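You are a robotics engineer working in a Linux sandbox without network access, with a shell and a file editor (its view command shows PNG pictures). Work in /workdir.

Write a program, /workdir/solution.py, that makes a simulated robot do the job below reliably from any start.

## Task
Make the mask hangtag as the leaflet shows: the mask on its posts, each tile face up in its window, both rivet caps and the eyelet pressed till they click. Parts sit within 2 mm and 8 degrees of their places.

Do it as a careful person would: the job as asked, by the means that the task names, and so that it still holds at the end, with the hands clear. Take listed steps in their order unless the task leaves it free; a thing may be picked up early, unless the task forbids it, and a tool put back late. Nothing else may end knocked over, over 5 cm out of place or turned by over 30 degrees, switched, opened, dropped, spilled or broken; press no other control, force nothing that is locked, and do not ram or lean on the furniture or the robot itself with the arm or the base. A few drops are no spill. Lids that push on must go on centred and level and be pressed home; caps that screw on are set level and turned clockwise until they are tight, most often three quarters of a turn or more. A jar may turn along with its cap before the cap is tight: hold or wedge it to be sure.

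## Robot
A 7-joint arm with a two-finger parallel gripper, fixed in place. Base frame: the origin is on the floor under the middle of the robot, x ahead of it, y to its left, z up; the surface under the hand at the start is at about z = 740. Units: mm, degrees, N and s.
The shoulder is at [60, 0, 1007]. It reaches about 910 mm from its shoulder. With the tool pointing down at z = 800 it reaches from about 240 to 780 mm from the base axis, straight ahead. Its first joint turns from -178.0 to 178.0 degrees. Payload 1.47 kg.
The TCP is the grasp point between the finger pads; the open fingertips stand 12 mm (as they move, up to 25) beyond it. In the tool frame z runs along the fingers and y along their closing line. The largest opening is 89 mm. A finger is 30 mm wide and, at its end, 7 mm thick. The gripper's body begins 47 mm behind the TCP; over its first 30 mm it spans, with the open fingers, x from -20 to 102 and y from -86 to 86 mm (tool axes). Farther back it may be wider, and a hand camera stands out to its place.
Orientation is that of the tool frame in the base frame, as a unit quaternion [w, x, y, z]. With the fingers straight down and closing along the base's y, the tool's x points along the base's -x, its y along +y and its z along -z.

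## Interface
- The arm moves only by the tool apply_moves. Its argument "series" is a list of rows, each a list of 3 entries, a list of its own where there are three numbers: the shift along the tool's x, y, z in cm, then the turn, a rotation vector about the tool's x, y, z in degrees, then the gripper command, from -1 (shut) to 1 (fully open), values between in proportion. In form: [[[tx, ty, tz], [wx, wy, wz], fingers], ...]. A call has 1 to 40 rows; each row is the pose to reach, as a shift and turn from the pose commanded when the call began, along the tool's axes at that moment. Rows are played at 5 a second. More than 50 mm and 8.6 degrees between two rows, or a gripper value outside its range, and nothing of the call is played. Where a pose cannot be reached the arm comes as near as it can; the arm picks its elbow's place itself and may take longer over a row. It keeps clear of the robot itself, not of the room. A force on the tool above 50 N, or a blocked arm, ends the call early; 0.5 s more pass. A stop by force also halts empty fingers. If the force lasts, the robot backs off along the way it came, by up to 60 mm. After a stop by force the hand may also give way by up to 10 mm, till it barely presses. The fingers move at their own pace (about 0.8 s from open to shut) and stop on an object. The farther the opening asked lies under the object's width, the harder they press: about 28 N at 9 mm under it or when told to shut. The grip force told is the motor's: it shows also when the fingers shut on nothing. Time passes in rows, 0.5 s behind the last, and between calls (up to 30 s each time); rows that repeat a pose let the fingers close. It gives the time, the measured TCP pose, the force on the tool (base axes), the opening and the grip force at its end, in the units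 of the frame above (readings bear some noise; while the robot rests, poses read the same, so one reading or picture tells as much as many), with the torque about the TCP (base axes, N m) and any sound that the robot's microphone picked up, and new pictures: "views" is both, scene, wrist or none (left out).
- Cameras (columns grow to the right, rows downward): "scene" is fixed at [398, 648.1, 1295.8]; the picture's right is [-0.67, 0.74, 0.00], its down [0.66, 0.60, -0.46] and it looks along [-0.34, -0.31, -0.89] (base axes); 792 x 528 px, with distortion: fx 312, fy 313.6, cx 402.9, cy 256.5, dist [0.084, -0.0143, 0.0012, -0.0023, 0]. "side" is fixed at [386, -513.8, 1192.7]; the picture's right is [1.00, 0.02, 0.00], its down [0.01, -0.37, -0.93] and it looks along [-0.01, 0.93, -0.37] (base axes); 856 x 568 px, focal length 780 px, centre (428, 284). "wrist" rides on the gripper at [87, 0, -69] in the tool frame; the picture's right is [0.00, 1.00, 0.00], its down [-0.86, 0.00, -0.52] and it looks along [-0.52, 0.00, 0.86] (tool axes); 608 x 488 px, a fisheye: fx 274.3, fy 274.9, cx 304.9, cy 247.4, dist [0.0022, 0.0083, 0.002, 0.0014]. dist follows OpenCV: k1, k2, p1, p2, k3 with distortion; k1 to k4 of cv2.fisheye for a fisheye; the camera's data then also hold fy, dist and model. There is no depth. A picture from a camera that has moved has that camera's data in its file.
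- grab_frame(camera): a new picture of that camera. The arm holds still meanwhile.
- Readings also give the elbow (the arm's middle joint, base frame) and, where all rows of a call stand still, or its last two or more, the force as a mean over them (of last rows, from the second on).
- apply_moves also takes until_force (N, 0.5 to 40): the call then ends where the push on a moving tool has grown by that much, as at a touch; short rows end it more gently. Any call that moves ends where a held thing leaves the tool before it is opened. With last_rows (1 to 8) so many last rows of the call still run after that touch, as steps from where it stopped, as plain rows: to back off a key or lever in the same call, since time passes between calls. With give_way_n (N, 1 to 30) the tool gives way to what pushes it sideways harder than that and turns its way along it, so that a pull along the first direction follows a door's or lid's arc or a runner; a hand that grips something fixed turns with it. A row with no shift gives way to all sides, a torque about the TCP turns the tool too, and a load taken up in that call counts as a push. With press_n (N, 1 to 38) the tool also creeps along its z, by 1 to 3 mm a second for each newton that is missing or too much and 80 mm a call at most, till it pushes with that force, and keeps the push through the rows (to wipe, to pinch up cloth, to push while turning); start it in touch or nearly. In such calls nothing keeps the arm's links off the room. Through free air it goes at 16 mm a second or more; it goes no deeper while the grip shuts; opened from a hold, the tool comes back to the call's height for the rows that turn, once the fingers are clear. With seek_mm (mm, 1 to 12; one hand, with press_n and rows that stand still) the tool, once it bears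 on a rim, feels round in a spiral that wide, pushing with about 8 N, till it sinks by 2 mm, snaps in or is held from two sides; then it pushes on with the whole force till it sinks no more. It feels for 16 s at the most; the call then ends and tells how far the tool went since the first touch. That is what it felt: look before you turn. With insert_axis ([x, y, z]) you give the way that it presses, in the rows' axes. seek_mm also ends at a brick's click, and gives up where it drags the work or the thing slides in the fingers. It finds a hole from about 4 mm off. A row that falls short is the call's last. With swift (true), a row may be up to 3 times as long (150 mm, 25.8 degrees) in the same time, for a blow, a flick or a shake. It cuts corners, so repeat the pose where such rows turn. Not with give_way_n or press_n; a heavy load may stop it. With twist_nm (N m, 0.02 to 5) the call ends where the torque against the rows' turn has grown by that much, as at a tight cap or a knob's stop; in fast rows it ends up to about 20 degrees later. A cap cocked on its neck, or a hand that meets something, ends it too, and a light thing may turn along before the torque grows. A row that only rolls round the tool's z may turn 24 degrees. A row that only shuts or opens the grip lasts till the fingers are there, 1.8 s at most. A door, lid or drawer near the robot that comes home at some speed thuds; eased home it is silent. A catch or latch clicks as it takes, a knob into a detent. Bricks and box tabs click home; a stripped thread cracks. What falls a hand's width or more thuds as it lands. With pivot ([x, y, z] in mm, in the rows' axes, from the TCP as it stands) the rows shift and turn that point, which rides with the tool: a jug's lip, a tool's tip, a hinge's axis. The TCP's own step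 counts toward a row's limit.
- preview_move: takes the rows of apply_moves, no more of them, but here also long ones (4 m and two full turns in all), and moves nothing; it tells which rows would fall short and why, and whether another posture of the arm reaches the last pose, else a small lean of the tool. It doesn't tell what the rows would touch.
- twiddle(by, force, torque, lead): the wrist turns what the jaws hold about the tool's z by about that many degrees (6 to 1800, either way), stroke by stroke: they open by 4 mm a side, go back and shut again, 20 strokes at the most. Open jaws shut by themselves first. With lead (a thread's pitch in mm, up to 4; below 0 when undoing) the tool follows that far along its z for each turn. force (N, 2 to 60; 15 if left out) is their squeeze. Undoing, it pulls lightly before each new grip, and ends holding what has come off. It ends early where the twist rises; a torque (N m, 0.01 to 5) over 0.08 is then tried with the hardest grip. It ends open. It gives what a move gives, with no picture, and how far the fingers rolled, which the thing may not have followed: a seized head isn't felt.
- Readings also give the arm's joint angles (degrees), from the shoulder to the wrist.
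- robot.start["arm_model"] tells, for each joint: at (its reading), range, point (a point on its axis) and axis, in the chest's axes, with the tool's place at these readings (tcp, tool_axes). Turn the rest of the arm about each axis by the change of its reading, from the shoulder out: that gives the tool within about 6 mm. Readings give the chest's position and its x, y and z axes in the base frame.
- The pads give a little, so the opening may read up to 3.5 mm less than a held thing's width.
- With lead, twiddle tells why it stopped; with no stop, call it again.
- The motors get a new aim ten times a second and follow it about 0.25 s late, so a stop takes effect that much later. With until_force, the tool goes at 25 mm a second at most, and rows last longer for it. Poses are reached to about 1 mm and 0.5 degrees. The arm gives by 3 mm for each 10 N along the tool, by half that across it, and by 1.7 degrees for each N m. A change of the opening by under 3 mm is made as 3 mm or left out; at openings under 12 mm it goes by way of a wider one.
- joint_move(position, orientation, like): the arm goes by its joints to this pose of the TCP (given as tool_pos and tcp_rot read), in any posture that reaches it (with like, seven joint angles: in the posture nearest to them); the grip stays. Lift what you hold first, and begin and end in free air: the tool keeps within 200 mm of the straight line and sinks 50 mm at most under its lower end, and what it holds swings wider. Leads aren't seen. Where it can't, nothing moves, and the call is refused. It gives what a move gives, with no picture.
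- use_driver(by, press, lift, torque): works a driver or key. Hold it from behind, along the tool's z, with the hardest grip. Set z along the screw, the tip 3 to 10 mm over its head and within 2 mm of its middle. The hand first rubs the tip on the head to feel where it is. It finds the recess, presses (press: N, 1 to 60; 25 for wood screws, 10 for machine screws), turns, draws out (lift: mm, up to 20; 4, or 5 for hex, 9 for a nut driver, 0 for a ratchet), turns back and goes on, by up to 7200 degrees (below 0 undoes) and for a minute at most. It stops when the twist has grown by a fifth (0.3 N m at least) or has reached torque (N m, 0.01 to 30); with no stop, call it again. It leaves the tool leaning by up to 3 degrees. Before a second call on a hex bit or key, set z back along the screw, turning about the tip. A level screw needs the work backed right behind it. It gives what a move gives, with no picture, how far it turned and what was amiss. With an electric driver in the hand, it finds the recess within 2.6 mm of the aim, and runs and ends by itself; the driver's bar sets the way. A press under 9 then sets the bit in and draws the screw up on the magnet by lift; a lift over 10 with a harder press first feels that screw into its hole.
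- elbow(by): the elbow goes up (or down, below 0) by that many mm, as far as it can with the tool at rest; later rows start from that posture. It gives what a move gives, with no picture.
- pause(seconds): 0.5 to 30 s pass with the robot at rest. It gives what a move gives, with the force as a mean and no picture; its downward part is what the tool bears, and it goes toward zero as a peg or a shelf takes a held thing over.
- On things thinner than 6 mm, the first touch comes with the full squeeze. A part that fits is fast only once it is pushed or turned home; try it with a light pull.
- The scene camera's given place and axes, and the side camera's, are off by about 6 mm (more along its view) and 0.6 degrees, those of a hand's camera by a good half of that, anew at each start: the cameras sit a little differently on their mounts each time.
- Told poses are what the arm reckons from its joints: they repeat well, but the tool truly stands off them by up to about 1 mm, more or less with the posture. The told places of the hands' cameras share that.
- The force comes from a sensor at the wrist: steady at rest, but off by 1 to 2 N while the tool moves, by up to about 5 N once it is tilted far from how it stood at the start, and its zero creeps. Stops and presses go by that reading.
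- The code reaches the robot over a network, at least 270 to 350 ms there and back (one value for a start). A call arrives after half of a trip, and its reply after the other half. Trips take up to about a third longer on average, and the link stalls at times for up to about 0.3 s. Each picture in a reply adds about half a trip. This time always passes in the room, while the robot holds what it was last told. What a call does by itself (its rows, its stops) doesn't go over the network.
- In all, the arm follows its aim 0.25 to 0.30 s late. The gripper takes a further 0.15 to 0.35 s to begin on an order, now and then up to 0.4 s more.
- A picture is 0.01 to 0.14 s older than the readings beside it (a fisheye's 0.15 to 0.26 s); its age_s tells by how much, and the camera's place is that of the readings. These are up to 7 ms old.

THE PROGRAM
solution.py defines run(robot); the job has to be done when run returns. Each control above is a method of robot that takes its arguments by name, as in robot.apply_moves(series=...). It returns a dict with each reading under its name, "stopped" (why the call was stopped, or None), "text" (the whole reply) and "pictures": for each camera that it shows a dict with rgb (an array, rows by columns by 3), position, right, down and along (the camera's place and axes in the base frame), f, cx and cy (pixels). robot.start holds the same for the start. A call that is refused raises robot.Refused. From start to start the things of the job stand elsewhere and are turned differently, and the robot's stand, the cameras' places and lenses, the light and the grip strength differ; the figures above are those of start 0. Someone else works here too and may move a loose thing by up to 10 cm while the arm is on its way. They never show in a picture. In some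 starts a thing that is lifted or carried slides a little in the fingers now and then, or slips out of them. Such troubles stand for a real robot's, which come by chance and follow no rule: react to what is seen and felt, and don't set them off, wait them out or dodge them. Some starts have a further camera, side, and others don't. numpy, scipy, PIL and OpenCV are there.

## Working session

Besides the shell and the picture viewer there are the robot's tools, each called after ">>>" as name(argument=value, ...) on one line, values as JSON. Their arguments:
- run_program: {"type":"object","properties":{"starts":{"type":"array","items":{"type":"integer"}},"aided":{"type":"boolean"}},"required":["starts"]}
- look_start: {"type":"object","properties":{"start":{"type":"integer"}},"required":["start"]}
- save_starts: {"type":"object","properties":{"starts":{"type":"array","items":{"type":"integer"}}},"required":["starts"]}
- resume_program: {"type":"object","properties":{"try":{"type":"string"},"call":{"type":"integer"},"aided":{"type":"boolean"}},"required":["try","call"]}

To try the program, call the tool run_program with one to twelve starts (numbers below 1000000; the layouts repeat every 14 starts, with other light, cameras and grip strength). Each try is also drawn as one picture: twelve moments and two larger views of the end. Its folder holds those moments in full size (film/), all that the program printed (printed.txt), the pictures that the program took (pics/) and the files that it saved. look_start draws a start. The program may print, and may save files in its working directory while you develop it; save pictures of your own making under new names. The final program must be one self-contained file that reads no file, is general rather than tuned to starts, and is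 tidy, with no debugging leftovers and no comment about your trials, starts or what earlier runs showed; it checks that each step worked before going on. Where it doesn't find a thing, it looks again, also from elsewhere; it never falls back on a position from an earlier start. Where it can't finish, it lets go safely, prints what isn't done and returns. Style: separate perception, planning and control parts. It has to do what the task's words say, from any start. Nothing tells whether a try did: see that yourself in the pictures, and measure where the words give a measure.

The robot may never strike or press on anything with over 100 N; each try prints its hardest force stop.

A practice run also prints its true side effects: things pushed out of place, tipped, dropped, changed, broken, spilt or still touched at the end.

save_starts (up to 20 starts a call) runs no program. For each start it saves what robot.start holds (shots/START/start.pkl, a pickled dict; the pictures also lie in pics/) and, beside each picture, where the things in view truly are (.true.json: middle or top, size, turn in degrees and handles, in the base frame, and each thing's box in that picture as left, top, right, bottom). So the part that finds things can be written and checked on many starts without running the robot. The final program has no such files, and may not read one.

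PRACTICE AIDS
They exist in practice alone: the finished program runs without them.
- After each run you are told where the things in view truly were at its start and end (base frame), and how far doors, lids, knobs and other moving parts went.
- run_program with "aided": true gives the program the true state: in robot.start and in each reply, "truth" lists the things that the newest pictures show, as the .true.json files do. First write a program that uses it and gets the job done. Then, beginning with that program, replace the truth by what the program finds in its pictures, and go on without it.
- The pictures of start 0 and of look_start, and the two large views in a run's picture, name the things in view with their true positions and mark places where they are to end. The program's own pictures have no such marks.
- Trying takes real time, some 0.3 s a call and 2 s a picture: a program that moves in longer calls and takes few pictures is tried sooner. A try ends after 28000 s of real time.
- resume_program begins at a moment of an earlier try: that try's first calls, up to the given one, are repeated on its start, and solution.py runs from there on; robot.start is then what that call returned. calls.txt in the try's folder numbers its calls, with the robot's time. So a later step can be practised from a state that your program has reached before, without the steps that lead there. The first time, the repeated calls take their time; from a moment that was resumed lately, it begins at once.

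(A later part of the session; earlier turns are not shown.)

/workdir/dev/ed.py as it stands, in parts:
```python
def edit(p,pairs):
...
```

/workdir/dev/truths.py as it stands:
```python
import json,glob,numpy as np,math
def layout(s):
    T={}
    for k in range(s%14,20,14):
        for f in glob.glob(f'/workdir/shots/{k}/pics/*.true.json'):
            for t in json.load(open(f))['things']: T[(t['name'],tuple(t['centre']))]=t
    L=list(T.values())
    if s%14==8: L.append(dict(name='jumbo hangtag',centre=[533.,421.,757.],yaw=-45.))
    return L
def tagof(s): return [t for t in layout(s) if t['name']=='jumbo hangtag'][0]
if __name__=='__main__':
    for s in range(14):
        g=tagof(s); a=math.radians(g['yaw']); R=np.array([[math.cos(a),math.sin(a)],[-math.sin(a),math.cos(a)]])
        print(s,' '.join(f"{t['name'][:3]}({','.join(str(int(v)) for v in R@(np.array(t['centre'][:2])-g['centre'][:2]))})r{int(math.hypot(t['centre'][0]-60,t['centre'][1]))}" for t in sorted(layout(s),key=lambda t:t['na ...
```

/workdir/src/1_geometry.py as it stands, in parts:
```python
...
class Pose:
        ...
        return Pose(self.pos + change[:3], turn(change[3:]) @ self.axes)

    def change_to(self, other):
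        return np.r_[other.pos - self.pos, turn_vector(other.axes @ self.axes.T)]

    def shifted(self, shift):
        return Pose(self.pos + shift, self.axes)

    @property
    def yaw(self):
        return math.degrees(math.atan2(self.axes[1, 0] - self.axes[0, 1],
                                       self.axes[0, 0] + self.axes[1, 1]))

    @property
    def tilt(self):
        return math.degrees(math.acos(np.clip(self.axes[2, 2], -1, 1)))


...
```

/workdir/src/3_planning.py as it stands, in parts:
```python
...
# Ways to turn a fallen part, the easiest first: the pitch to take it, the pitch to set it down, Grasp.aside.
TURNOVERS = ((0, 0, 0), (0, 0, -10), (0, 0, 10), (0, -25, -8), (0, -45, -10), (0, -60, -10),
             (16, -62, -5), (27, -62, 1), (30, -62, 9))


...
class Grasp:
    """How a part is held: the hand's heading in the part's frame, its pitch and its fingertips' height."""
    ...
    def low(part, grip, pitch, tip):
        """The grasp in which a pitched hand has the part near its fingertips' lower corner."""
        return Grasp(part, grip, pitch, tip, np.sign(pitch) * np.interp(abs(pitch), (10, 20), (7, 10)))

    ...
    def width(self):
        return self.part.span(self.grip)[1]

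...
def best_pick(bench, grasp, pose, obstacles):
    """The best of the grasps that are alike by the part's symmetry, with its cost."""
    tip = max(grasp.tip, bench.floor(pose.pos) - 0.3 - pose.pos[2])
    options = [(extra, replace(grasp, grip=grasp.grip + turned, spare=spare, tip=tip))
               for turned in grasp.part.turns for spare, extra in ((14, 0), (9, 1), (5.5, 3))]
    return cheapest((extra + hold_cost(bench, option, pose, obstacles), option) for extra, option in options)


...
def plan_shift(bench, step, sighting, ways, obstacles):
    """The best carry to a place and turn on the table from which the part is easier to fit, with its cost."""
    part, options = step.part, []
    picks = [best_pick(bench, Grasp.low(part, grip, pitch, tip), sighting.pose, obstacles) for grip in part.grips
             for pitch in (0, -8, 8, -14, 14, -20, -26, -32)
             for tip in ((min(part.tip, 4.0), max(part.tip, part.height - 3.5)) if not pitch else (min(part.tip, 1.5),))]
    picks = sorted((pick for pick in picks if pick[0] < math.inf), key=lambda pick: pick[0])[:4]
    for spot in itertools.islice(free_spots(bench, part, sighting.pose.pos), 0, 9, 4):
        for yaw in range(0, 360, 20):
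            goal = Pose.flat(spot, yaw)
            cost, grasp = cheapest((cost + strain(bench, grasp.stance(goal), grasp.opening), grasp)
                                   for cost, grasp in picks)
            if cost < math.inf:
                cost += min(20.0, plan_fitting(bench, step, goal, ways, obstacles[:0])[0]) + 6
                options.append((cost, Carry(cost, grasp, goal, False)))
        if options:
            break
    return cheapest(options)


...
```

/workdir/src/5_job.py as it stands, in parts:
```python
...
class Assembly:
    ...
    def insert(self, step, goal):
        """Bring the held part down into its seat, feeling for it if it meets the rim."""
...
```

```bash
cd /workdir; sed -n 1,340p src/2_perception.py
```

```text
# =============================================================================
# Perception
# =============================================================================

class View:
    """A picture of the fisheye wrist camera, placed in the base frame."""

    def __init__(self, picture, tool, opening, mount_error):
        self.picture, self.tool, self.opening = picture, tool, opening
        self.rgb = np.asarray(picture["rgb"], np.float32)
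        self.grey = 20 * np.sqrt(cv2.cvtColor(self.rgb, cv2.COLOR_RGB2GRAY) + 4)
        left, _, right = np.linalg.svd(np.array([picture[key] for key in ("right", "down", "along")], float).T)
        self.told = Pose(np.array(picture["position"], float), left @ right)
        self.camera = self.told @ mount_error
        self.focal = np.array([picture["f"], picture.get("fy", picture["f"])], float)
        self.centre = np.array([picture["cx"], picture["cy"]], float)
        self.bend = np.r_[1.0, np.asarray(picture["dist"], float)]
        self.clear = np.zeros(self.grey.shape, np.uint8)
        cv2.circle(self.clear, tuple(int(v) for v in self.centre), int(1.09 * self.focal[0]), 1, -1)
        self.clear[:4], self.clear[-4:] = 0, 0
        self._hide_hand()

    def _hide_hand(self):
        tip, inner = tip_reach(self.opening), self.opening / 2
        for side in (-1, 1):
            for half, near, far, low, high in ((16.5, -1.5, 10, tip + 1.5, tip - 48), (20, 2, 24, tip - 26, -60),
                                               (20, 10, 60, tip - 42, -60)):
                self._mark(self.tool.place([(x, side * (inner + y), z) for x in (-half, half)
                                            for y in (near, far) for z in (low, high)]), False)
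        self.clear[int(self.centre[1] + 0.65 * self.focal[1]):] = 0

    def _mark(self, corners, seen):
        cv2.fillConvexPoly(self.clear, cv2.convexHull(self.project(corners).round().astype(np.int32)), int(seen))

    def marked(self, bodies, seen):
        """A copy in which these convex bodies, given by their corners, count as seen or as hidden."""
        view = copy.copy(self)
        view.clear = self.clear.copy()
        for corners in bodies:
            view._mark(corners, seen)
        return view

    def sees(self, pixels):
        return self.sample(self.clear, pixels[None], cv2.INTER_NEAREST)[0] > 0

    def project(self, points, camera=None):
        local = (camera or self.camera).local(points)
        aside = np.hypot(local[..., 0], local[..., 1]) + 1e-9
        angle = np.arctan2(aside, local[..., 2])
        scale = angle * np.polynomial.polynomial.polyval(angle ** 2, self.bend) / aside
        return self.centre + self.focal * local[..., :2] * scale[..., None]

    def along_sight(self, point, z):
        """Where the line of sight through a point meets the height z."""
        sight = point - self.camera.pos
        return self.camera.pos + sight * (z - self.camera.pos[2]) / sight[2]

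    def facing(self, pose):
        """The cosine of the angle under which a frame's upper side is seen."""
        return float(unit(self.camera.pos - pose.pos) @ pose.axes[:, 2])

    def blur_at(self, point):
        """The size of a pixel there, in mm."""
        return float(np.linalg.norm(point - self.camera.pos)) / self.focal[0]

    @staticmethod
    def sample(image, pixels, method=cv2.INTER_CUBIC):
        return cv2.remap(image, pixels.astype(np.float32), None, method)

    def detail(self, size):
        """The relative brightness against the surroundings within that many pixels."""
        logs = 2 * np.log(self.grey)
        return logs - cv2.GaussianBlur(logs, (0, 0), size)

    def plan_view(self, image, frame, half, step):
        """The image laid onto a square round a frame's origin (columns x, rows y), and where it is clear."""
        ticks = np.arange(-half, half + 1) * step
        x, y = np.meshgrid(ticks, ticks)
        pixels = self.project(frame.place(np.dstack([x, y, 0 * x])))
        return self.sample(image, pixels, cv2.INTER_LINEAR), self.sample(self.clear, pixels, cv2.INTER_NEAREST) > 0


@dataclass(frozen=True, eq=False)
class Trace:
    """Points of a model, each with the pixel where its edge or line is seen and the normal there."""
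    view: View
    points: np.ndarray
    pixels: np.ndarray
    normals: np.ndarray
    sought: int

    def misses(self, pose, camera=None):
        return ((self.view.project(pose.place(self.points), camera) - self.pixels) * self.normals).sum(axis=1)


def trace_across(view, image, points, pixels, normals, kinds, reach):
    """Seek edges and lines within reach (pixels) across where they are expected."""
    step, margin = 0.25, 12
    offsets = np.arange(-round(reach / step) - margin, round(reach / step) + margin + 1) * step
    beside = normals[:, None, ::-1] * [1, -1]
    across = pixels[:, None] + offsets[None, :, None] * normals[:, None]
    profile = sum(view.sample(image, across + shift * beside) for shift in (-0.7, 0.0, 0.7)) / 3
    slope = gaussian_filter1d(profile, 0.6 / step, axis=1, order=1) / step
    dip = gaussian_filter1d(profile, 0.8 / step, axis=1, order=2, truncate=6) / step ** 2
    response = np.choose(kinds[:, None], (slope, dip, -dip))
    best = response[:, margin:-margin].argmax(axis=1) + margin
    before, peak, after = (response[np.arange(len(best)), best + k] for k in (-1, 0, 1))
    found = offsets[best] + step * np.clip((after - before) / (2 * (2 * peak - before - after) + 1e-9), -1, 1)
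    visible = view.sees(pixels)
    good = visible & (peak > 1.5) & (peak > before) & (peak > after)
    return Trace(view, points[good], (pixels + found[:, None] * normals)[good], normals[good], int(visible.sum()))


def trace_marks(view, marks, pose, reach):
    pixels = view.project(pose.place(marks.points))
    along = unit(view.project(pose.place(marks.points + 0.2 * marks.tangents)) - pixels)
    return trace_across(view, view.grey, marks.points, pixels, along[:, ::-1] * [-1, 1], marks.kinds, reach)


def pallor(view, part, within, around):
    """An image in which a part is darker than its ground, lit or shaded, given pixels within and around it."""
    own, ground = (view.sample(view.rgb, pixels[None])[0] for pixels in (within, around))
    if part.rings:
        ratio = np.clip(np.median(ground[:, 0] / np.maximum(ground[:, 2], 1)), 1.0, 2.2)
        return ratio * view.rgb[..., 2] - view.rgb[..., 0]
    if part is OVAL:
        return -view.grey
    own, ground = np.median(own, axis=0), unit(np.median(ground, axis=0))
    return view.rgb @ (1.5 * unit((own @ ground) * ground - own)).astype(np.float32)


def trace_silhouette(view, part, pose, reach):
    """Trace the outline of a part by its colour."""
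    corners = part.hull
    if not part.rings:
        corners[corners[:, 2] == 0, :2] *= 1 - TILE_TAPER / np.ptp(part.outline, axis=0)
    pixels = view.project(pose.place(corners))
    rim = closed(cv2.convexHull(pixels.astype(np.float32), returnPoints=False))[:, 0]
    run = np.r_[0, np.cumsum(np.linalg.norm(np.diff(pixels[rim], axis=0), axis=1))]
    stops = np.linspace(0.3, run[-1] - 0.3, 48 if part.rings else 64, endpoint=False)
    behind, points, ahead = (np.array([np.interp(stops + shift, run, axis) for axis in corners[rim].T]).T
                             for shift in (-0.3, 0.0, 0.3))
    pixels = view.project(pose.place(points))
    normals = unit(view.project(pose.place(ahead)) - view.project(pose.place(behind)))[:, ::-1] * [1, -1]
    image = pallor(view, part, pixels - 5 * normals, pixels + 5 * normals)
    return trace_across(view, image, points, pixels, normals, np.full(len(points), EDGE), reach)


def trace_part(view, part, pose, reach):
    """Trace a part that stands face up."""
    return ([trace_silhouette(view, part, pose, reach)] if part.rings else []) + (
        [trace_marks(view, FACE_MARKS[part], pose, reach)] if part.lines else [])


def settle(misses, start, spread, scatter, mean=0.0):
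    """Robust least squares for numbers that lie within about spread of mean."""
    values, probe = np.array(start, float), 1e-3
    for _ in range(5):
        miss = misses(values)
        slopes = np.array([misses(values + probe * axis) - miss for axis in np.eye(len(values))]).T / probe
        weighted = slopes.T / (scatter ** 2 + miss ** 2)
        values -= np.linalg.solve(weighted @ slopes + np.diag(spread ** -2.0),
                                  weighted @ miss + (values - mean) * spread ** -2.0)
    return values


@dataclass(frozen=True, eq=False)
class Fit:
    """A measured pose, the number of model points that agree with it and their share of those in sight."""
    pose: Pose
    count: int
    share: float


def fit_pose(tracer, guess, spread, reaches=(3.0, 2.0, 1.5), views=()):
    """Refine a pose. tracer(pose, reach) gives traces; spread is how far the guess may be off.

    Where the traces come from several views, each of these may be off by a part of a pixel as a whole.
    """
    def misses(values):
        pose, slips = guess.nudged(values[:6]), dict(zip(views, values[6:].reshape(-1, 2)))
        return np.concatenate([trace.misses(pose) + trace.normals @ slips.get(trace.view, (0, 0)) for trace in traces])

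    spread = np.r_[spread, [0.2] * (2 * len(views))]
    values = np.zeros(len(spread))
    for reach in reaches:
        traces = tracer(guess.nudged(values[:6]), reach)
        values = settle(misses, values, spread, 0.25 * reach)
    count = int((np.abs(misses(values)) < 0.5).sum())
    return Fit(guess.nudged(values[:6]), count, count / max(1, sum(trace.sought for trace in traces)))


def draw(shapes, half_size, step, blur, ground):
    """A template in plan view, from (shade, curve, line width or 0 to fill)."""
    fine = 4
    half = np.ceil(np.asarray(half_size) / step).astype(int)
    canvas = np.full(tuple((2 * half[::-1] + 1) * fine), ground, np.float32)
    for shade, curve, width in shapes:
        corners = [(((curve / step + half + 0.5) * fine - 0.5) * 16).round().astype(np.int32)]
        if width:
            cv2.polylines(canvas, corners, False, shade, max(1, round(width / step * fine)), shift=4)
        else:
            cv2.fillPoly(canvas, corners, shade, shift=4)
    small = cv2.resize(canvas, tuple(int(v) for v in 2 * half + 1), interpolation=cv2.INTER_AREA)
    return cv2.GaussianBlur(small, (0, 0), max(0.4, blur / step))


def match(view, image, template, step, frame, radius, yaws):
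    """The best fit of a template in a frame's plane, within radius of its origin: its score and its pose."""
    corner = np.array(template.shape[::-1]) // 2
    slack = math.ceil(radius / step)
    half = int(np.linalg.norm(corner + slack)) + 1
    plan, clear = view.plan_view(image, frame, half, step)
    if clear.mean() < 0.3:
        return 0.0, frame
    plan[~clear] = plan[clear].mean()
    best = (-1.0, None)
    for yaw in yaws:
        axes = turn(UP * yaw)[:2, :2]
        turned = cv2.warpAffine(plan, np.c_[axes, half - axes @ (corner + slack)],
                                tuple(int(v) for v in 2 * (corner + slack) + 1),
                                flags=cv2.INTER_LINEAR | cv2.WARP_INVERSE_MAP)
        _, score, _, spot = cv2.minMaxLoc(cv2.matchTemplate(turned, template, cv2.TM_CCOEFF_NORMED))
        if score > best[0]:
            best = (score, frame @ Pose.flat(np.r_[axes @ (np.array(spot) - slack) * step, 0], yaw))
    return best


def best_of(matches):
    return max(matches, key=lambda pair: pair[0], default=(0.0, None))


def peaks(score, spacing, floor, most):
    """The highest local maxima of a plan, as (column, row)."""
    top = (score >= cv2.dilate(score, np.ones((spacing, spacing), np.uint8))) & (score > floor)
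    rows, columns = np.nonzero(top)
    return np.c_[columns, rows][np.argsort(-score[rows, columns])[:most]]


def spot_tag(view, z):
    """Roughly where the tag lies in a picture taken from afar, or None."""
    step, half = 5.0, 140
    below = np.r_[view.camera.pos[:2], z]
    plan, clear = view.plan_view(np.log(cv2.blur(view.rgb, (3, 3)) + 8), Pose.flat(below), half, step)
    blueness = plan[..., 2] - plan[..., 0]
    blueness = np.where(clear, blueness - np.median(blueness[clear]), 0).astype(np.float32)
    shapes = ([(0.0, JIG_OUTLINE, 0), (1.0, TAG_OUTLINE, 0)] + [(0.0, shape, 0) for shape in TAG_CUTOUTS]
              + [(0.55, np.array([(-55, 35), (0, 65), (0, 105), (-40, 105), (-55, 90)]), 0)])
    template = draw(shapes, (83, 133), 2.5, 2.5, 0.6)
    blue = np.sqrt(view.rgb[..., 2])
    spots = peaks(cv2.GaussianBlur(np.maximum(blueness, 0), (0, 0), 8), 21, 0.05, 5)
    score, pose = best_of(match(view, blue, template, 2.5, Pose.flat(below + np.r_[(spot - half) * step, 0]), 60,
                                range(0, 360, 4)) for spot in spots)
    return pose if score > 0.5 else None


def measure_tag(view, guess, rough=False):
    """The tag's pose as this picture shows it, or None."""
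    if rough:
        shapes = [(0.0, shape, 0) for shape in TAG_CUTOUTS + TAG_DIAMONDS] + [(0.0, s, 1.8) for s in TAG_STROKES]
        template = draw(shapes, (54, 104), 1.0, 0.8, 1.0)
        _, guess = best_of(match(view, view.grey, template, 1.0, Pose.flat(guess.pos + UP * rise, guess.yaw), 40,
                                 range(-8, 9)) for rise in range(-24, 25, 4))
    fit = fit_pose(lambda pose, reach: [trace_marks(view, TAG_MARKS, pose, reach)], guess,
                   (3, 3, 5, 0.5, 0.5, 2) if rough else (2, 2, 1, 0.15, 0.15, 0.5),
                   (6, 4, 2.5, 1.5) if rough else (4, 2.5, 1.5))
    return fit.pose if fit.count > 100 and fit.share > 0.55 else None


def calibrate(views, seen):
    """The camera's error of mounting and the tag's level pose, from the tag as seen at several headings.

    The tag's height is left as the camera sees it: only a touch can tell it from the camera's own.
    """
    traces = [trace_marks(view, TAG_MARKS, pose, 1.5) for view, pose in zip(views, seen)]
    start = Pose.flat(np.mean([pose.pos for pose in seen], axis=0), seen[0].yaw)
    unmoved = Pose.flat((0, 0, 0))

    def unpack(values):
        return unmoved.nudged(values[:6]), start.nudged(np.r_[values[6:9], 0, 0, values[9]])

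    def misses(values):
        mount, tag = unpack(values)
        return np.concatenate([trace.misses(tag, (trace.view.told @ mount).nudged(slip))
                               for trace, slip in zip(traces, values[10:].reshape(-1, 6))])

    spread = np.r_[[4] * 3, [0.5] * 3, [20] * 4, [0.4, 0.4, 0.4, 0.04, 0.04, 0.06] * len(views)]
    values = np.zeros(len(spread))
    for scatter in (4.0, 0.5):
        values = settle(misses, values, spread, scatter)
    return unpack(values)


def warmth(view, point):
    """An image in which brass and copper, also in glare, stand out from the ground round a point."""
    ring = view.project(point + lift(ellipse(50, 50)))
    colours = view.sample(view.rgb, ring[None], cv2.INTER_LINEAR)[0][view.sees(ring)]
    if not len(colours):
        return np.zeros_like(view.grey)
    red, blue = view.rgb[..., 0], view.rgb[..., 2]
    excess = red - np.clip(np.median(colours[:, 0] / np.maximum(colours[:, 2], 1)), 1.0, 2.2) * blue
    glare = (red - 1.15 * np.percentile(colours[:, 0], 85)) * (red > 1.15 * blue)
    return np.clip(np.maximum(excess, glare * 1.5) / (red + 20), 0, 0.3).astype(np.float32)


def match_part(view, part, guess, radius, swing=180.0):
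    """The best fit of a part's look within radius and swing of a guess, at its tilt: the score and the pose."""
    step = 0.7 if part is MASK else 0.4
    blur = 0.7 * view.blur_at(guess.pos)
    rise = Pose.flat(UP * (np.mean([z for _, z in part.rings[:2]]) if part.rings else part.height))
    frame, swing = guess @ rise, min(swing, part.period / 2)
    if part.rings:
        shadow = frame.local([view.along_sight(point, frame.pos[2]) for point in guess.place(part.hull)])
        shadow = cv2.convexHull(shadow[:, :2].astype(np.float32))[:, 0]
        template, image = draw([(1.0, shadow, 0)], [part.radius + 6] * 2, step, blur, 0.0), warmth(view, frame.pos)
    else:
        if part is MASK:
            shapes = [(0.0, part.outline, 0)] + [(1.0, line, 1.3) for _, line in part.lines]
            template = draw(shapes, (20, 36), step, blur, 0.4)
        else:
            shapes = [(0.0, line, 1.1) for _, line in part.lines] + [(0.0, part.outline * 0.14, 0)]
            template = draw(shapes, np.abs(part.outline).max(axis=0) * 0.88, step, blur, 1.0)
        template -= cv2.GaussianBlur(template, (0, 0), 1.5 / step)
        image = np.clip(view.detail(max(1.2, 1.5 / view.blur_at(guess.pos))), -0.4, 0.4)
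    yaws = np.linspace(-swing, swing, int(swing / (1.5 if part is MASK else 3)) + 1)
    score, pose = match(view, image, template, step, frame, radius, yaws)
    return score, pose @ rise.inverse()


def fit_part(view, part, guess, shift=2.0, rise=0.3, tilt=0.3):
    """Refine a part's pose; the numbers tell how far the guess may be off."""
    spread = (shift, shift, rise, tilt, tilt, 5.0 if part.period else 0.01)
    return fit_pose(lambda pose, reach: trace_part(view, part, pose, reach), guess, spread,
                    (3.0, 2.0, 1.5) if part.rings else (2.0, 1.5, 1.5))


def tints(rgb):
    """Colours without their brightness: the log ratios of red to green and of green to blue."""
```

```bash
cd /workdir; sed -n 341,660p src/2_perception.py
```

```text
    logs = np.log(rgb + 8)
    return logs[..., :2] - logs[..., 1:]


def tint_at(view, points):
    """The tints at those of the points that are in sight."""
    pixels = view.project(points)
    return tints(view.sample(view.rgb, pixels[None], cv2.INTER_LINEAR)[0][view.sees(pixels)])


def spot_colours(view, kinds, z, ground):
    """Places at about the height z that have the colour of a kind of part, as (part, point)."""
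    step, half = 2.0, 120
    below = np.r_[view.camera.pos[:2], z]
    smooth = cv2.GaussianBlur(view.rgb, (0, 0), 1.0)
    detail = np.abs(view.detail(2.0))
    plan, clear = view.plan_view(np.dstack([tints(smooth) - ground, cv2.GaussianBlur(detail, (0, 0), 1.5)])
                                 .astype(np.float32), Pose.flat(below), half, step)
    weight = clear * np.minimum(1.0, 2 * np.linalg.norm(plan[..., :2], axis=-1) + 6 * plan[..., 2])
    for part in kinds:
        likeness = weight * np.exp(-((plan[..., :2] - part.tint) ** 2).sum(axis=-1)
                                   / (2 * (0.24 if part is EYELET else 0.17) ** 2))
        if part in (MASK, OVAL):
            likeness *= np.minimum(1.0, 12 * plan[..., 2])
        size = part.radius / step / 2.5
        blob = cv2.GaussianBlur(likeness, (0, 0), size) - cv2.GaussianBlur(likeness, (0, 0), 3 * size)
        for spot in peaks(blob, 11, 0.12, 5):
            yield part, below + np.r_[(spot - half) * step, 0]


@dataclass(frozen=True, eq=False)
class Sighting:
    part: Part
    pose: Pose
    score: float
    studied: bool = False       # whether it was seen from all round


def recognise(view, part, guess, radius, swing=180.0):
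    """A part that lies face up near a guess, or None."""
    score, pose = match_part(view, part, guess, radius, swing)
    if score < (0.82 if part.rings else 0.5):
        return None
    fit = fit_part(view, part, pose, rise=2.0 if part is MASK else 0.3)
    if fit.count < 24 or fit.share < (0.4 if part.rings else 0.7):
        return None
    return Sighting(part, Pose.flat(fit.pose.pos, fit.pose.yaw), score)


def measure_held(view, part, expected):
    """The pose of the part between the fingers, or None if it does not sit about as expected."""
    view = view.marked([expected.place(1.6 * part.hull - 0.3 * part.height * UP)], True)
    guesses = [expected, match_part(view, part, expected, 6, 6)[1]]
    fit = max((fit_part(view, part, guess) for guess in guesses), key=lambda found: found.count)
    free = fit_part(view, part, fit.pose, 3, 3, 5)  #DBG
    say('held', view.tool.local(fit.pose.pos) - view.tool.local(expected.pos), 'yaw %.1f' % wrap(fit.pose.yaw - expected.yaw), fit.count, '%.2f' % fit.share, 'free', view.tool.local(free.pose.pos) - view.tool.local(expected.pos), turn_vector(view.tool.axes.T @ free.pose.axes @ expected.axes.T @ view.tool.axes), free.count)  #DBG
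    if fit.share < (0.35 if part.rings else 0.6) or np.linalg.norm(fit.pose.pos - expected.pos) > 4:
        return None
    return fit.pose


def likeness(view, part, ground):
    """An image of how well each pixel has a part's colour, at any depth of it, or the mask's light lines."""
    if part is MASK:
        return np.minimum(cv2.GaussianBlur(np.clip(view.detail(2.0), 0, 0.5), (0, 0), 3) / 0.12, 1)
    tint, own = tints(cv2.GaussianBlur(view.rgb, (0, 0), 0.7)) - ground, np.array(part.tint, np.float32)
    depth = np.clip(tint @ own / (own @ own), 1.0, 1.6)
    like = np.exp(-((tint - depth[..., None] * own) ** 2).sum(axis=-1) / (2 * (0.06 if part is OVAL else 0.12) ** 2))
    return like * np.clip(4 * view.detail(25.0) + 0.4, 0, 1) if part is OVAL else like


def spot_patches(view, part, z, ground):
    """Places at about the height z with a patch of a part's colour and size, as (clearness, point)."""
    step, half = 2.0, 120
    below = np.r_[view.camera.pos[:2], z]
    plan, clear = view.plan_view(likeness(view, part, ground), Pose.flat(below), half, step)
    score = cv2.GaussianBlur(plan * clear, (0, 0), (12 if part is MASK else 3) / step)
    if part is not MASK:
        ring = cv2.circle(np.zeros((41, 41), np.float32), (20, 20), round((1.3 * part.radius + 6) / step), 1.0, 2)
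        score -= 1.5 * cv2.filter2D(plan, -1, ring / ring.sum())
    return [(score[spot[1], spot[0]], below + np.r_[(spot - half) * step, 0]) for spot in peaks(score, 13, 0.3, 8)]


def locate_patch(views, images, part, near):
    """The point round near at which all of the likeness images show a patch of the part's size."""
    ticks = np.arange(-16.0, 17.0)
    points = near + np.stack(np.meshgrid(ticks, ticks, ticks), axis=-1).reshape(len(ticks), -1, 3)
    score = 1.0
    for view, image in zip(views, images):
        size = 0.5 * part.radius / view.blur_at(near)
        patch = cv2.GaussianBlur(image, (0, 0), size) - 0.6 * cv2.GaussianBlur(image, (0, 0), 2.5 * size)
        score = score * np.maximum(view.sample(patch, view.project(points), cv2.INTER_LINEAR), 0.01)
    return points.reshape(-1, 3)[score.argmax()]


def leans(tilts, spacing):
    """Turns that tilt a level part by these angles, in directions about spacing degrees apart."""
    return [turn(direction(way) * tilt) for tilt in tilts for way in np.linspace(
        0, 360, max(1, round(360 * math.sin(math.radians(tilt)) / spacing)), endpoint=False)]


def guess_by_outline(views, images, part, centre):
    """Poses of many different tilts in which a part covers its patch in the likeness images best."""
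    attitudes = np.array([lean @ turn(UP * yaw) for lean in leans(range(0, 181, 15), 15)
                          for yaw in range(0, part.period or 1, 15)])
    corners = centre + (part.hull - part.middle) @ attitudes.transpose(0, 2, 1)
    cover = np.zeros(len(attitudes))
    for view, image in zip(views, images):
        middle = view.project(centre)
        patch = cv2.getRectSubPix(image, (101, 101), tuple(middle)) - 0.35
        for k, pixels in enumerate(((view.project(corners) - middle + 50) * 16).astype(np.int32)):
            cover[k] += (patch * cv2.fillConvexPoly(0 * patch, cv2.convexHull(pixels), 1.0, shift=4)).sum()
    chosen = []
    for axes in attitudes[np.argsort(-cover)]:
        if len(chosen) < (40 if part.rings else 24) and all(axes[:, 2] @ other[:, 2] < 0.9 for other in chosen):
            chosen.append(axes)
    return [fit_pose(lambda pose, reach: [trace_silhouette(view, part, pose, reach) for view in views],
                     Pose(centre - axes @ part.middle, axes), (3, 3, 3, 10, 10, 10), (5, 3, 2)).pose for axes in chosen]


def match_face(view, part, near):
    """Matches of a part's printed face round a point, at all the tilts at which it can lean or stand."""
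    tilts, rises, radius = ((0, 10, 20), (0, 7), 16) if part is MASK else ((0, 15, 30, 45, 90), (0,), 12)
    guesses = [Pose(near + UP * rise - axes @ part.middle, axes) for axes in leans(tilts, 15) for rise in rises]
    return [match_part(view, part, guess, radius) for guess in guesses if view.facing(guess) > 0.3]


def guess_by_face(views, part, near):
    """Poses in which a part's printed face fits one picture best, at the depth at which it fits the others."""
    matches = [(score, pose, view) for view in views for score, pose in match_face(view, part, near)]
    guesses = []
    for _, pose, seen_in in sorted(matches, key=lambda found: -found[0])[:8]:
        sight = unit(pose.pos - seen_in.camera.pos)
        guesses.append(max((pose.shifted(sight * depth) for depth in np.arange(-18, 19, 1.5)), key=lambda guess: sum(
            match_part(view, part, guess, 0.4, 0)[0] for view in views if view.facing(guess) > 0.3)))
    return guesses


def study(views, part, near, ground):
    """A part that lies in any way round a point, from pictures taken all round it, or None."""
    def tracer(pose, reach):
        traces = [] if part is MASK else [trace_silhouette(view, part, pose, reach) for view in views]
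        for view in views:
            marks = (FACE_MARKS if view.facing(pose) > 0 else BACK_MARKS).get(part)
            if marks and (abs(view.facing(pose)) > 0.3 or part is MASK):
                traces.append(trace_marks(view, marks, pose, min(reach, 2.0)))
        return traces

    def merit(fit):
        return fit.count * (1 - 0.3 / max(fit.share, 0.01))

    images = [likeness(view, part, ground) for view in views]
    centre = locate_patch(views, images, part, near)
    guesses = [] if part.rings else guess_by_face(views, part, near if part is OVAL else centre)
    if part is not MASK:
        guesses += guess_by_outline(views, images, part, centre)
    fit = max((fit_pose(tracer, guess, (3, 3, 3, 15, 15, 15), views=views) for guess in guesses), key=merit)
    say('study', part.name, fit.pose.place(part.middle), 'tilt %.0f count %d share %.2f merit %d' % (fit.pose.tilt, fit.count, fit.share, merit(fit)))  #DBG
    if merit(fit) < (100 if part is MASK else 5) * len(views):
        return None
    level = Pose.flat(fit.pose.place(part.middle) - part.middle, fit.pose.yaw)
    return Sighting(part, level if fit.pose.tilt < {CAP: 12, EYELET: 5}.get(part, 3) else fit.pose, fit.share, True)


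def top_points(outline, frame):
    """Points that cover a level convex face."""
    rim = closed(outline)
    rim = np.vstack([np.linspace(start, end, math.ceil(np.linalg.norm(end - start) / 2.5), endpoint=False)
                     for start, end in zip(rim[:-1], rim[1:])])
    scales = np.linspace(1, 0, math.ceil(np.linalg.norm(outline, axis=1).max() / 5), endpoint=False)
    return frame.place(lift(np.vstack([rim * scale for scale in scales])))


class Bench:
    """What is known of the work place: the tag, the loose parts and the steps that are done."""

    def __init__(self, tag, views):
        self.tag, self.table = tag, tag.pos[2] - TAG_OVER_TABLE
        around = tag.place(lift(ellipse(240, 300, 64), -TAG_OVER_TABLE))
        self.ground = np.median(np.vstack([tint_at(view, around) for view in views]), axis=0)
        self.loose, self.done, self.views = [], [], []
        self.rest = None        # where the raised rest is, on which the mask waits

    def seat(self, step):
        return self.tag @ step.seat

    def needed(self, part):
        return sum(step.part is part and step not in self.done for step in STEPS)

    def known(self, part):
        return [seen for seen in self.loose if seen.part is part]

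    def misses(self, part):
        return len(self.known(part)) < self.needed(part)

    def nearest(self, part, pose):
        return min(self.known(part), key=lambda seen: apart(seen.pose.pos, pose.pos), default=None)

    def floor(self, point):
        """The height of what a part lies on at this place."""
        local = self.tag.local(point)
        if inside(TAG_OUTLINE, local, 3):
            return self.table + TAG_OVER_TABLE
        return self.table + (JIG_OVER_TABLE if inside(JIG_OUTLINE, local) else 0)

    def forget(self, sighting):
        self.loose = [seen for seen in self.loose if seen is not sighting]

    def note(self, sighting):
        """Enter a loose part in place of what was known of it or of its spot."""
        self.loose = [seen for seen in self.loose if apart(seen.pose.pos, sighting.pose.pos) > 11
                      and (seen.part is not sighting.part or seen.part is CAP)] + [sighting]
        if sighting.part is MASK and sighting.pose.pos[2] > self.floor(sighting.pose.pos) + REST_OVER_TABLE / 2:
            self.rest = self.rest or Pose.flat(sighting.pose.pos - UP * 7, self.tag.yaw)

    def finish(self, step):
        self.done.append(step)
        self.loose = [seen for seen in self.loose if self.needed(seen.part)]

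    def observe(self, view, but=None):
        """Enter the loose parts that a picture shows face up, but for one kind."""
        self.views = self.views[-39:] + [view]
        found, kinds = [], [kind for kind in KINDS if self.needed(kind) and kind is not but]
        for part, point in spot_colours(view, kinds, self.table + 8, self.ground):
            if not self._is_at_hand(view, point) or any(apart(point, seen.pose.pos) < seen.part.radius
                                                        for seen in found):
                continue
            sightings = [recognise(view, part, Pose.flat(foot), 20 if part is MASK else 7)
                         for foot in self._footings(view, part, point)]
            sighting = max(filter(None, sightings), key=lambda seen: seen.score, default=None)
            if sighting and all(apart(sighting.pose.pos, self.seat(step).pos) > 9 or step.part is MASK
                                for step in self.done):
                found.append(sighting)
        for sighting in sorted(found, key=lambda seen: seen.score):
            self.note(sighting)

    def _lookalikes(self, part):
        """The parts of known pose, loose or fitted, that are about as large as this one."""
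        placed = [(seen.part, seen.pose) for seen in self.loose] + [(step.part, self.seat(step)) for step in self.done]
        return [(other, pose) for other, pose in placed if MASK not in (part, other)]

    def suspects(self, view, part):
        """Places in a picture where a part may lie in any way and no other one is known, the likeliest first."""
        others = [(other.radius, pose.pos + UP * 0.7 * other.height) for other, pose in self._lookalikes(part)]
        spots = spot_patches(view, part, self.table + 8, self.ground)
        if part is OVAL:
            spots += [(None, point) for _, point in spot_colours(view, [part], self.table + 8, self.ground)]
        suspects = []
        for evidence, point in spots:
            if self._is_at_hand(view, point) and all(apart(view.along_sight(point, top[2]), top) > radius
                                                     for radius, top in others):
                middles = [foot + part.middle for foot in reversed(self._footings(view, part, point))] or [point]
                suspects.append(best_of((evidence or 2 * best_of(match_face(view, part, middle))[0] - 0.6, middle)
                                        for middle in middles))
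                say('suspect', suspects[-1][1], '%.2f' % suspects[-1][0])  #DBG
        return [point for evidence, point in sorted(suspects, key=lambda pair: -pair[0]) if evidence > 0.5]

    def identify(self, views, part, point):
        """The part as it lies round a point, or None if it is not there or is one that was known."""
        sighting = study(views, part, point, self.ground)
        if sighting and all(np.linalg.norm(sighting.pose.place(part.middle) - pose.place(other.middle)) > 8
                            for other, pose in self._lookalikes(part)):
            return sighting
        return None

    def _is_at_hand(self, view, point):
        """Whether a point lies in the work place, and near enough to the camera to be judged."""
        return np.linalg.norm(point - view.camera.pos) < 265 and inside(WORK_PLACE, self.tag.local(point))

    def _footings(self, view, part, point):
        """Where a part may stand that is seen toward a point: on the table, on the jig or on the tag."""
        rise, levels = 0.7 * part.height, (0.0, JIG_OVER_TABLE, TAG_OVER_TABLE)
        feet = [view.along_sight(point, self.table + level + rise) - UP * rise for level in levels]
        return [foot for foot in feet if abs(self.floor(foot) - foot[2]) < 1 or (part is MASK and foot is feet[-1])]

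    def update_tag(self, view, hiding=()):
        """Measure the tag anew, as it has a little play in its jig; tell whether that worked."""
        bodies = [self.seat(step).place(step.part.hull) for step in self.done] + list(hiding)
        pose = measure_tag(view.marked(bodies, False), self.tag)
        if pose is not None:
            self.tag = Pose.flat(pose.pos, pose.yaw)
        return pose is not None

    def is_seated(self, view, step):
        """Whether a picture shows the step's part in its seat. A click, not a picture, tells if it is pressed home."""
        part, seat = step.part, self.seat(step)
        freedom = (2.0, 0.3, 0.3) if step.clicks else (1.0, 1.0, 3.0)
        fits = [fit_part(view, part, guess, *freedom) for guess in (seat, match_part(view, part, seat, 6, 9)[1])]
        fit = max(fits, key=lambda found: found.count)
        off = seat.inverse() @ fit.pose
        say('seated?', step.name, off.pos, 'yaw %.1f tilt %.1f' % (off.yaw, off.tilt), fit.count, '%.2f' % fit.share)  #DBG
        if step.clicks:
            return fit.count >= 18 and fit.share > 0.35 and np.linalg.norm(off.pos) < 3
        return (fit.count >= 18 and fit.share > 0.6 and np.linalg.norm(off.pos) < 1.7
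                and off.tilt < 3.5 and abs(off.yaw) < 6)

    def is_bare(self, point, radius):
        """Whether a recent picture shows nothing but the table round a point."""
        disc = point + lift(np.vstack([ellipse(size, size) for size in np.linspace(10, 2 * radius, 6)]))
        for view in reversed(self.views):
            tint = tint_at(view, disc)
            if len(tint) == len(disc) and np.linalg.norm(point - view.camera.pos) < 300:
                return (np.linalg.norm(tint - self.ground, axis=1) < 0.13).mean() > 0.95
        return False

    def obstacles(self, jig=True):
        """Points on top of everything that fingertips must keep off."""
        faces = [(seen.part.outline, seen.pose.shifted(UP * seen.part.height)) for seen in self.loose]
        faces += [(step.part.outline, self.seat(step).shifted(UP * step.part.height)) for step in self.done]
        faces += [(ellipse(4, 4, 6), self.tag @ Pose.flat((*post, POST_HEIGHT))) for post in POSTS]
        if jig:
            foot = Pose.flat((*self.tag.pos[:2], self.table), self.tag.yaw)
            faces += [(JIG_OUTLINE, foot.shifted(UP * JIG_OVER_TABLE)), (TAG_OUTLINE, foot.shifted(UP * TAG_OVER_TABLE))]
            faces += [(rectangle(*size), foot @ Pose.flat((*middle, TAG_OVER_TABLE))) for size, middle in FENCES]
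        if self.rest:
            faces.append((REST_OUTLINE, self.rest))
        return np.vstack([top_points(outline, frame) for outline, frame in faces])
```

```bash
cd /workdir; cat dev/spy.py | head -80; cat dev/summary.py; cat dev/rec.sh; ls runs; for d in runs/0{0,1}*; do echo $d $(ls $d | wc -l) $(cat $d/*/printed.txt 2>/dev/null | grep -c slipped); done
```

```text
import pickle,time
np.set_printoptions(precision=1,suppress=True,linewidth=200)
class Spy:
    def __init__(s,robot): s.r=robot; s.start=robot.start; s.Refused=robot.Refused; s.log=[dict(robot.start,call='start',kw={})]; s.tag=''
    def __getattr__(s,name):
        f=getattr(s.r,name)
        def call(**kw):
            rep=f(**kw); d={k:v for k,v in rep.items() if k not in('scene','wrist','side')}; d.update(call=name,kw=kw,tag=s.tag); s.log.append(d)
            x=[l for l in rep['text'].split('\n') if l.startswith(('heard','out of','the tool went')) or l.startswith('stopped') and 'as much as was asked' not in l]
            if x: say('   ',[l[:110] for l in x],rep['width'])
            return rep
        return call
    def save(s):
        for d in s.log:
            for k in('scene','wrist','side'): d.pop(k,None)
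        pickle.dump(s.log,open('log.pkl','wb'))
SPY=[]
def say(*a):
    with open('notes.txt','a') as f: print(len(SPY[0].log)-1,*a,file=f)
_run=run
_print=print
def print(*a,**k):
    if 'file' not in k: say('>>>',*a)
    _print(*a,**k)
def run(robot):
    spy=Spy(robot); SPY.append(spy)
    try: (globals().get('work') or _run)(spy)
    finally: spy.save()
def true_held(arm,hold):
    e=arm.pose@hold.pose
    for t in arm.reply.get('truth',[]):
        if hold.part.name in t['name'] and apart(t['centre'],e.pos)<12:
            c=np.array(t['centre'],float)-UP*hold.part.height/2
            say('  true',arm.pose.local(c)-hold.pose.pos,'yaw %.0f'%wrap(t['yaw']-e.yaw,hold.part.period or 1),'tilt',t['tilt'],'w',arm.width)
def true_study(arm,part,s):
    for t in arm.reply.get('truth',[]):
        if part.name in t['name'] and apart(t['centre'],arm.pose.pos)<120: say('  true',t['centre'],'tilt',t['tilt'],'yaw',t['yaw'],'| seen yaw %.0f'%s.pose.yaw if s else '| none')
import sys,glob,re
for d in sorted(glob.glob('/workdir/runs/%s_start*'%sys.argv[1]),key=lambda s:int(s.split('start')[-1])):
    t=open(d+'/notes.txt').read().split('\n')
    print(d.split('/')[-1],'seeks',sum(' seek ' in l for l in t),'searches',sum(' search ' in l for l in t),'shifts',sum('plan shift' in l for l in t),'|','; '.join(l.replace('>>> ','')[:70] for l in t if '>>>' in l or 'touched at' in l)[:600])
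#!/bin/bash
for d in /workdir/runs/$1_start*; do echo "== $d"; grep -E "DROP|study|true \[|turnover|>>>|plan shift|touched|stopped in" $d/notes.txt | grep -v -E " w [0-9]|on purpose|it sank" | sed -E 's/ count .* merit/ m/; s/ width .* rolls/ r/; s/\[[-0-9. ]*\] \[[-0-9. ]*\]$//; s/; the commanded.*//; s/  true \[[-0-9., ]*\]/ TRUE/; s/ yaw.*//' | uniq -f1 | cut -c1-110 | tr '\n' ';' | sed -E 's/;([0-9]+ DROP)/\n\1/g; s/;[0-9]+ /; /g' | cut -c1-900; echo; done
002_start0
003_start0
004_start0
005_start0
006_start0
007_start1
007_start2
008_start10
008_start11
008_start12
008_start13
008_start14
008_start3
008_start4
008_start5
008_start6
008_start7
008_start8
008_start9
009_start1
009_start10
010_start15
010_start17
010_start22
010_start23
010_start24
010_start27
011_start30
011_start31
011_start32
011_start33
011_start34
011_start35
011_start36
011_start37
011_start39
011_start40
012_start22
013_start22
014_start44
014_start46
014_start48
014_start53
015_start43
015_start47
015_start55
016_start100
016_start101
017_start101
018_start56
018_start57
018_start58
019_start56
019_start58
019_start59
019_start60
020_start58
020_start60
020_start61
020_start62
021_start63
021_start64
021_start65
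021_start66
runs/002_start0 7 0
runs/003_start0 7 0
runs/004_start0 7 0
runs/005_start0 7 0
runs/006_start0 7 0
runs/007_start1 7 0
runs/007_start2 7 0
runs/008_start10 7 0
runs/008_start11 7 0
runs/008_start12 7 0
runs/008_start13 7 0
runs/008_start14 7 0
runs/008_start3 7 0
runs/008_start4 7 0
runs/008_start5 7 0
runs/008_start6 7 0
runs/008_start7 7 0
runs/008_start8 7 0
runs/008_start9 7 0
runs/009_start1 8 0
runs/009_start10 8 0
runs/010_start15 8 0
runs/010_start17 8 0
runs/010_start22 8 0
runs/010_start23 8 0
runs/010_start24 8 0
runs/010_start27 8 0
runs/011_start30 8 0
runs/011_start31 8 0
runs/011_start32 8 0
runs/011_start33 8 0
runs/011_start34 8 0
runs/011_start35 8 0
runs/011_start36 8 0
runs/011_start37 8 0
runs/011_start39 8 0
runs/011_start40 8 0
runs/012_start22 8 0
runs/013_start22 8 0
runs/014_start44 8 0
runs/014_start46 8 0
runs/014_start48 8 0
runs/014_start53 8 0
runs/015_start43 8 0
runs/015_start47 8 0
runs/015_start55 8 0
runs/016_start100 6 0
runs/016_start101 6 0
runs/017_start101 8 0
runs/018_start56 8 0
runs/018_start57 8 0
runs/018_start58 8 0
runs/019_start56 8 0
runs/019_start58 8 0
runs/019_start59 8 0
runs/019_start60 8 0
```

```bash
cd /workdir; cat dev/e9.py; cat dev/ed.py; cat dev/show.py; cat dev/lib.py
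```

```text
# every step's first carry to the seat ends in a deliberate drop; the job then has to recover by itself
def work(robot):
    rng=np.random.default_rng(int(abs(robot.start['joint angles'][0])*1000+robot.start['pictures']['wrist']['f']*100))
    fit0=Assembly.fit; dropped=[]
    def fit(self,step,goal):
        if dropped.count(step)>=TIMES.get(step.name,TIMES.get('',0)): return fit0(self,step,goal)
        dropped.append(step); arm,b=self.arm,self.bench
        mode=rng.choice(MODES); end=self.hold.stance(goal); start=arm.stance
        if mode=='way':
            f=rng.uniform(0,1); s=Stance(start.pos+(end.pos-start.pos)*f,start.heading+(end.heading-start.heading)*f,start.pitch)
            s=in_the_open(b,s,b.table+CRUISE); self.travel(s)
        elif mode=='seat':
            s=end.raised(step.entry+rng.uniform(9,25)); s=replace(s,pos=s.pos+np.r_[rng.normal(0,3,2),0]); self.travel(s)
        else:
            spot=b.tag.place((rng.uniform(-65,65),rng.uniform(-115,20),0)) if mode=='tag' else next(free_spots(b,step.part,b.tag.place((rng.choice([-200,200]),-60,0))))
            s=Stance.at(np.r_[spot[:2],b.table+(CRUISE if mode=='tag' else rng.uniform(40,60))],bearing_of(spot)-180-rng.choice([-70,70]),-rng.uniform(20,45) if mode=='tag' else -rng.uniform(45,62)); self.travel(s)
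        arm.set_fingers(min(88,arm.width+14)); arm.move(s.not_under(b.table+CRUISE)); arm.set_fingers(0.0)
        say('DROP',mode,s.pos,'%.0f'%s.pitch); raise Mishap('dropped on purpose')
    Assembly.fit=fit
    out0=Assembly.carry_out
    def carry_out(self,step):
        if step.name not in TIMES and '' not in TIMES: return self.bench.done.append(step)
        try: out0(self,step)
        except Stuck as e:
            print('STUCK',e)
            if step.part is MASK: raise
            self.free_hand(); self.bench.finish(step)
    Assembly.carry_out=carry_out
    Assembly.review=lambda self: None
    _run(robot)
def edit(p,pairs):
    s=open(p).read()
    for a,b in pairs:
        if isinstance(a,tuple):
            i=s.index(a[0]); j=s.index(a[1],i) if a[1] else len(s); s=s[:i]+b+s[j:]
        else:
            assert s.count(a)==1,(p,a,s.count(a)); s=s.replace(a,b)
    open(p,'w').write(s)
import sys; sys.path.insert(0,'dev')
from lib import *
ims=[]; half=int(sys.argv[1]); n=int(sys.argv[2])
for a in sys.argv[3:]:
    r,k,name=a.split(':'); k=int(k); L=load(r); mp,ma,tp,ty=L[0]['cal']; m=Pose(mp,ma); tag=Pose.flat(tp,ty)
    k=[int(l.split()[0]) for l in open('runs/%s/notes.txt'%r) if ' study '+name in l and int(l.split()[0])>=k][0]
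    V=[mkview(l,m) for l in L[k-8:k+1] if l['pictures']][-4:]; t=min([t for t in L[k]['truth'] if name in t['name']],key=lambda t:apart(t['centre'],L[k]['tool_pos'])); c=np.array(t['centre'],float)
    print(r,k,c,'tag',tag.local(c),'tilt',t['tilt'])
    ims+=[overlay(v,[],None,c,half,max(1,150//half)) for v in V[:n]]
save('show.png',grid(ims,4))
import glob,pickle,sys,time
def say(*a): print(*a)
exec("".join(open(f).read() for f in sorted(glob.glob("/workdir/src/*.py"))))
from truths import layout,tagof
from cam import save,grid,load
np.set_printoptions(precision=2,suppress=True,linewidth=200)
I=Pose.flat((0,0,0))
def mkview(l,mount=I):
    q=l['tcp_rot']; return View(l['pictures']['wrist'],Pose(np.array(l['tool_pos'],float),Rotation.from_quat([*q[1:],q[0]]).as_matrix()),l['width'],mount)
def overlay(v,traces,pose,centre,half=40,f=5,gain=1.3):
    u,w=v.project(centre).astype(int); M=np.array([[f,0,(half-u+.5)*f-.5],[0,f,(half-w+.5)*f-.5]],float)
    im=cv2.warpAffine(np.clip(v.rgb*gain,0,255),M,(2*half*f,2*half*f),flags=cv2.INTER_CUBIC).clip(0,255).astype(np.uint8)
    for t in traces:
        for P,c in ((t.pixels,(0,255,0)),(v.project(pose.place(t.points)),(0,0,255))):
            for q in P@M[:,:2].T+M[:,2]: cv2.circle(im,(int(round(q[0])),int(round(q[1]))),1,c,-1)
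    return im
RUNS=['007_start1','007_start2']+['008_start%d'%k for k in range(4,15)]
NAMES={p.name:p for p in TILES+(CAP,EYELET)}; NAMES['chipboard mask']=MASK
def data(r,kinds=('survey','hover')):
    L=load(r); mp,ma,tp,ty=L[0]['cal']; m=Pose(mp,ma); tag=Pose.flat(tp,ty)
    T=[(NAMES[t['name']],Pose.flat([*t['centre'][:2],tp[2]-15+(14 if 'mask' in t['name'] else 0)],t['yaw'])) for t in L[0]['T'] if t['name'] in NAMES]
    V=[(l['tag'],mkview(l,m)) for l in L if l.get('tag','').split(' ')[0] in kinds and l['pictures']]
    return tag,T,V
def cases(prefixes):
    for pre in prefixes:
        for d in sorted(glob.glob('/workdir/runs/%s*'%pre)):
            r=d.split('/')[-1]; L=load(r); mp,ma,tp,ty=L[0]['cal']; m=Pose(mp,ma); tag=Pose.flat(tp,ty); cur=[]
            for k,l in enumerate(L+[{}]):
                if l.get('tag','').startswith('case'):
                    if l['pictures']: cur.append(l)
                elif cur:
                    name,label=cur[0]['tag'][5:].split('|'); part=[p for p in KINDS if p.name==name][0]
                    ts=[t for c in cur for t in c['truth'] if name in t['name']]
                    if ts and len(cur)==3:
                        t=min(ts,key=lambda t:apart(t['centre'],cur[-1]['tool_pos']))
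                        yield dict(run=r,call=k,part=part,label=label,truth=t,tag=tag,views=[mkview(c,m) for c in cur],all=cur[-1]['truth'])
                    cur=[]
def load_cases(f='/tmp/cases.pkl'):
    out=[]
    for c in pickle.load(open(f,'rb')):
        c['part']=[p for p in KINDS if p.name==c['part']][0]; c['tag']=Pose(*c['tag'])
        c['views']=[View(p,Pose(a,b),o,Pose(m,n)) for p,a,b,o,m,n in c['views']]; out.append(c)
    return out
def ground_of(c):
    L=load(c['run']); mp,ma,tp,ty=L[0]['cal']
    return Bench(c['tag'],[mkview(l,Pose(mp,ma)) for l in L[1:5] if l['pictures']]).ground
```

```bash
cd /workdir; cat > /tmp/p.py <<'EOF'
import sys; sys.path.insert(0,'dev')
from ed import edit
edit('src/3_planning.py',[
("""    picks = [best_pick(bench, Grasp.low(part, grip, pitch, tip), sighting.pose, obstacles) for grip in part.grips
             for pitch in (0, -8, 8, -14, 14, -20, -26, -32)
             for tip in ((min(part.tip, 4.0), max(part.tip, part.height - 3.5)) if not pitch else (min(part.tip, 1.5),))]
""","""    ways_down = [(0, min(part.tip, 4.0)), (0, max(part.tip, part.shoulder - 3.5))]
    ways_down += [(pitch, min(part.tip, 1.5)) for pitch in (-8, 8, -14, 14, -20, -26, -32)]
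    picks = [best_pick(bench, Grasp.low(part, grip, pitch, tip), sighting.pose, obstacles)
             for grip in part.grips for pitch, tip in ways_down]
"""),
("""TURNOVERS = ((0, 0, 0), (0, 0, -10), (0, 0, 10), (0, -25, -8), (0, -45, -10), (0, -60, -10),
             (16, -62, -5), (27, -62, 1), (30, -62, 9))
""","""TURNOVERS = ((0, 0, 0), (0, 0, -10), (0, 0, 10), (0, -25, -8), (0, -45, -10), (0, -60, -10),
             (16, -62, -5), (27, -62, 1), (30, -62, 9), (-15, -15, -7), (-28, -28, -10))
""")])
edit('src/1_geometry.py',[
("""    @property
    def middle(self):""","""    @property
    def shoulder(self):
        \"\"\"The height up to which it has its full width.\"\"\"
        return max(self.rings)[1] if self.rings else self.height

    @property
    def middle(self):""")])
EOF
python3 /tmp/p.py; ./build.sh dev; grep -l "slipped" runs/*/notes.txt 2>/dev/null | tr '\n' ' '; grep -h -i -E "leaves|left the tool|slip" runs/01[01]*/notes.txt runs/01[01]*/printed.txt 2>/dev/null | cut -c1-150 | head -20
```

```text
1870 solution.py
runs/010_start15/notes.txt runs/010_start23/notes.txt runs/011_start33/notes.txt runs/011_start39/notes.txt runs/011_start40/notes.txt runs/014_start44/notes.txt runs/014_start46/notes.txt runs/018_start57/notes.txt runs/019_start56/notes.txt runs/020_start58/notes.txt runs/020_start62/notes.txt runs/021_start63/notes.txt runs/021_start65/notes.txt 105     ['stopped in row 13: the held thing left the tool; the commanded pose is now the measured one'] 0.0
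105 >>> triangular tile: it slipped out of the fingers
148     ['stopped in row 24: the held thing left the tool; the commanded pose is now the measured one'] 0.0
148 >>> eyelet: it slipped out of the fingers
124     ['stopped in row 9: the held thing left the tool; the commanded pose is now the measured one'] 0.0
124 >>> eyelet: it slipped out of the fingers
104     ['stopped in row 11: the held thing left the tool; the commanded pose is now the measured one'] 0.0
104 >>> arched tile: it slipped out of the fingers
43     ['stopped in row 10: the held thing left the tool; the commanded pose is now the measured one'] 0.0
43 >>> lower rivet cap: it slipped out of the fingers
49     ['stopped in row 18: the held thing left the tool; the commanded pose is now the measured one'] 0.0
49 >>> lower rivet cap: it slipped out of the fingers
96     ['stopped in row 12: the held thing left the tool; the commanded pose is now the measured one'] 0.0
96 >>> triangular tile: it slipped out of the fingers
triangular tile: it slipped out of the fingers
eyelet: it slipped out of the fingers
eyelet: it slipped out of the fingers
arched tile: it slipped out of the fingers
lower rivet cap: it slipped out of the fingers
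lower rivet cap: it slipped out of the fingers
```

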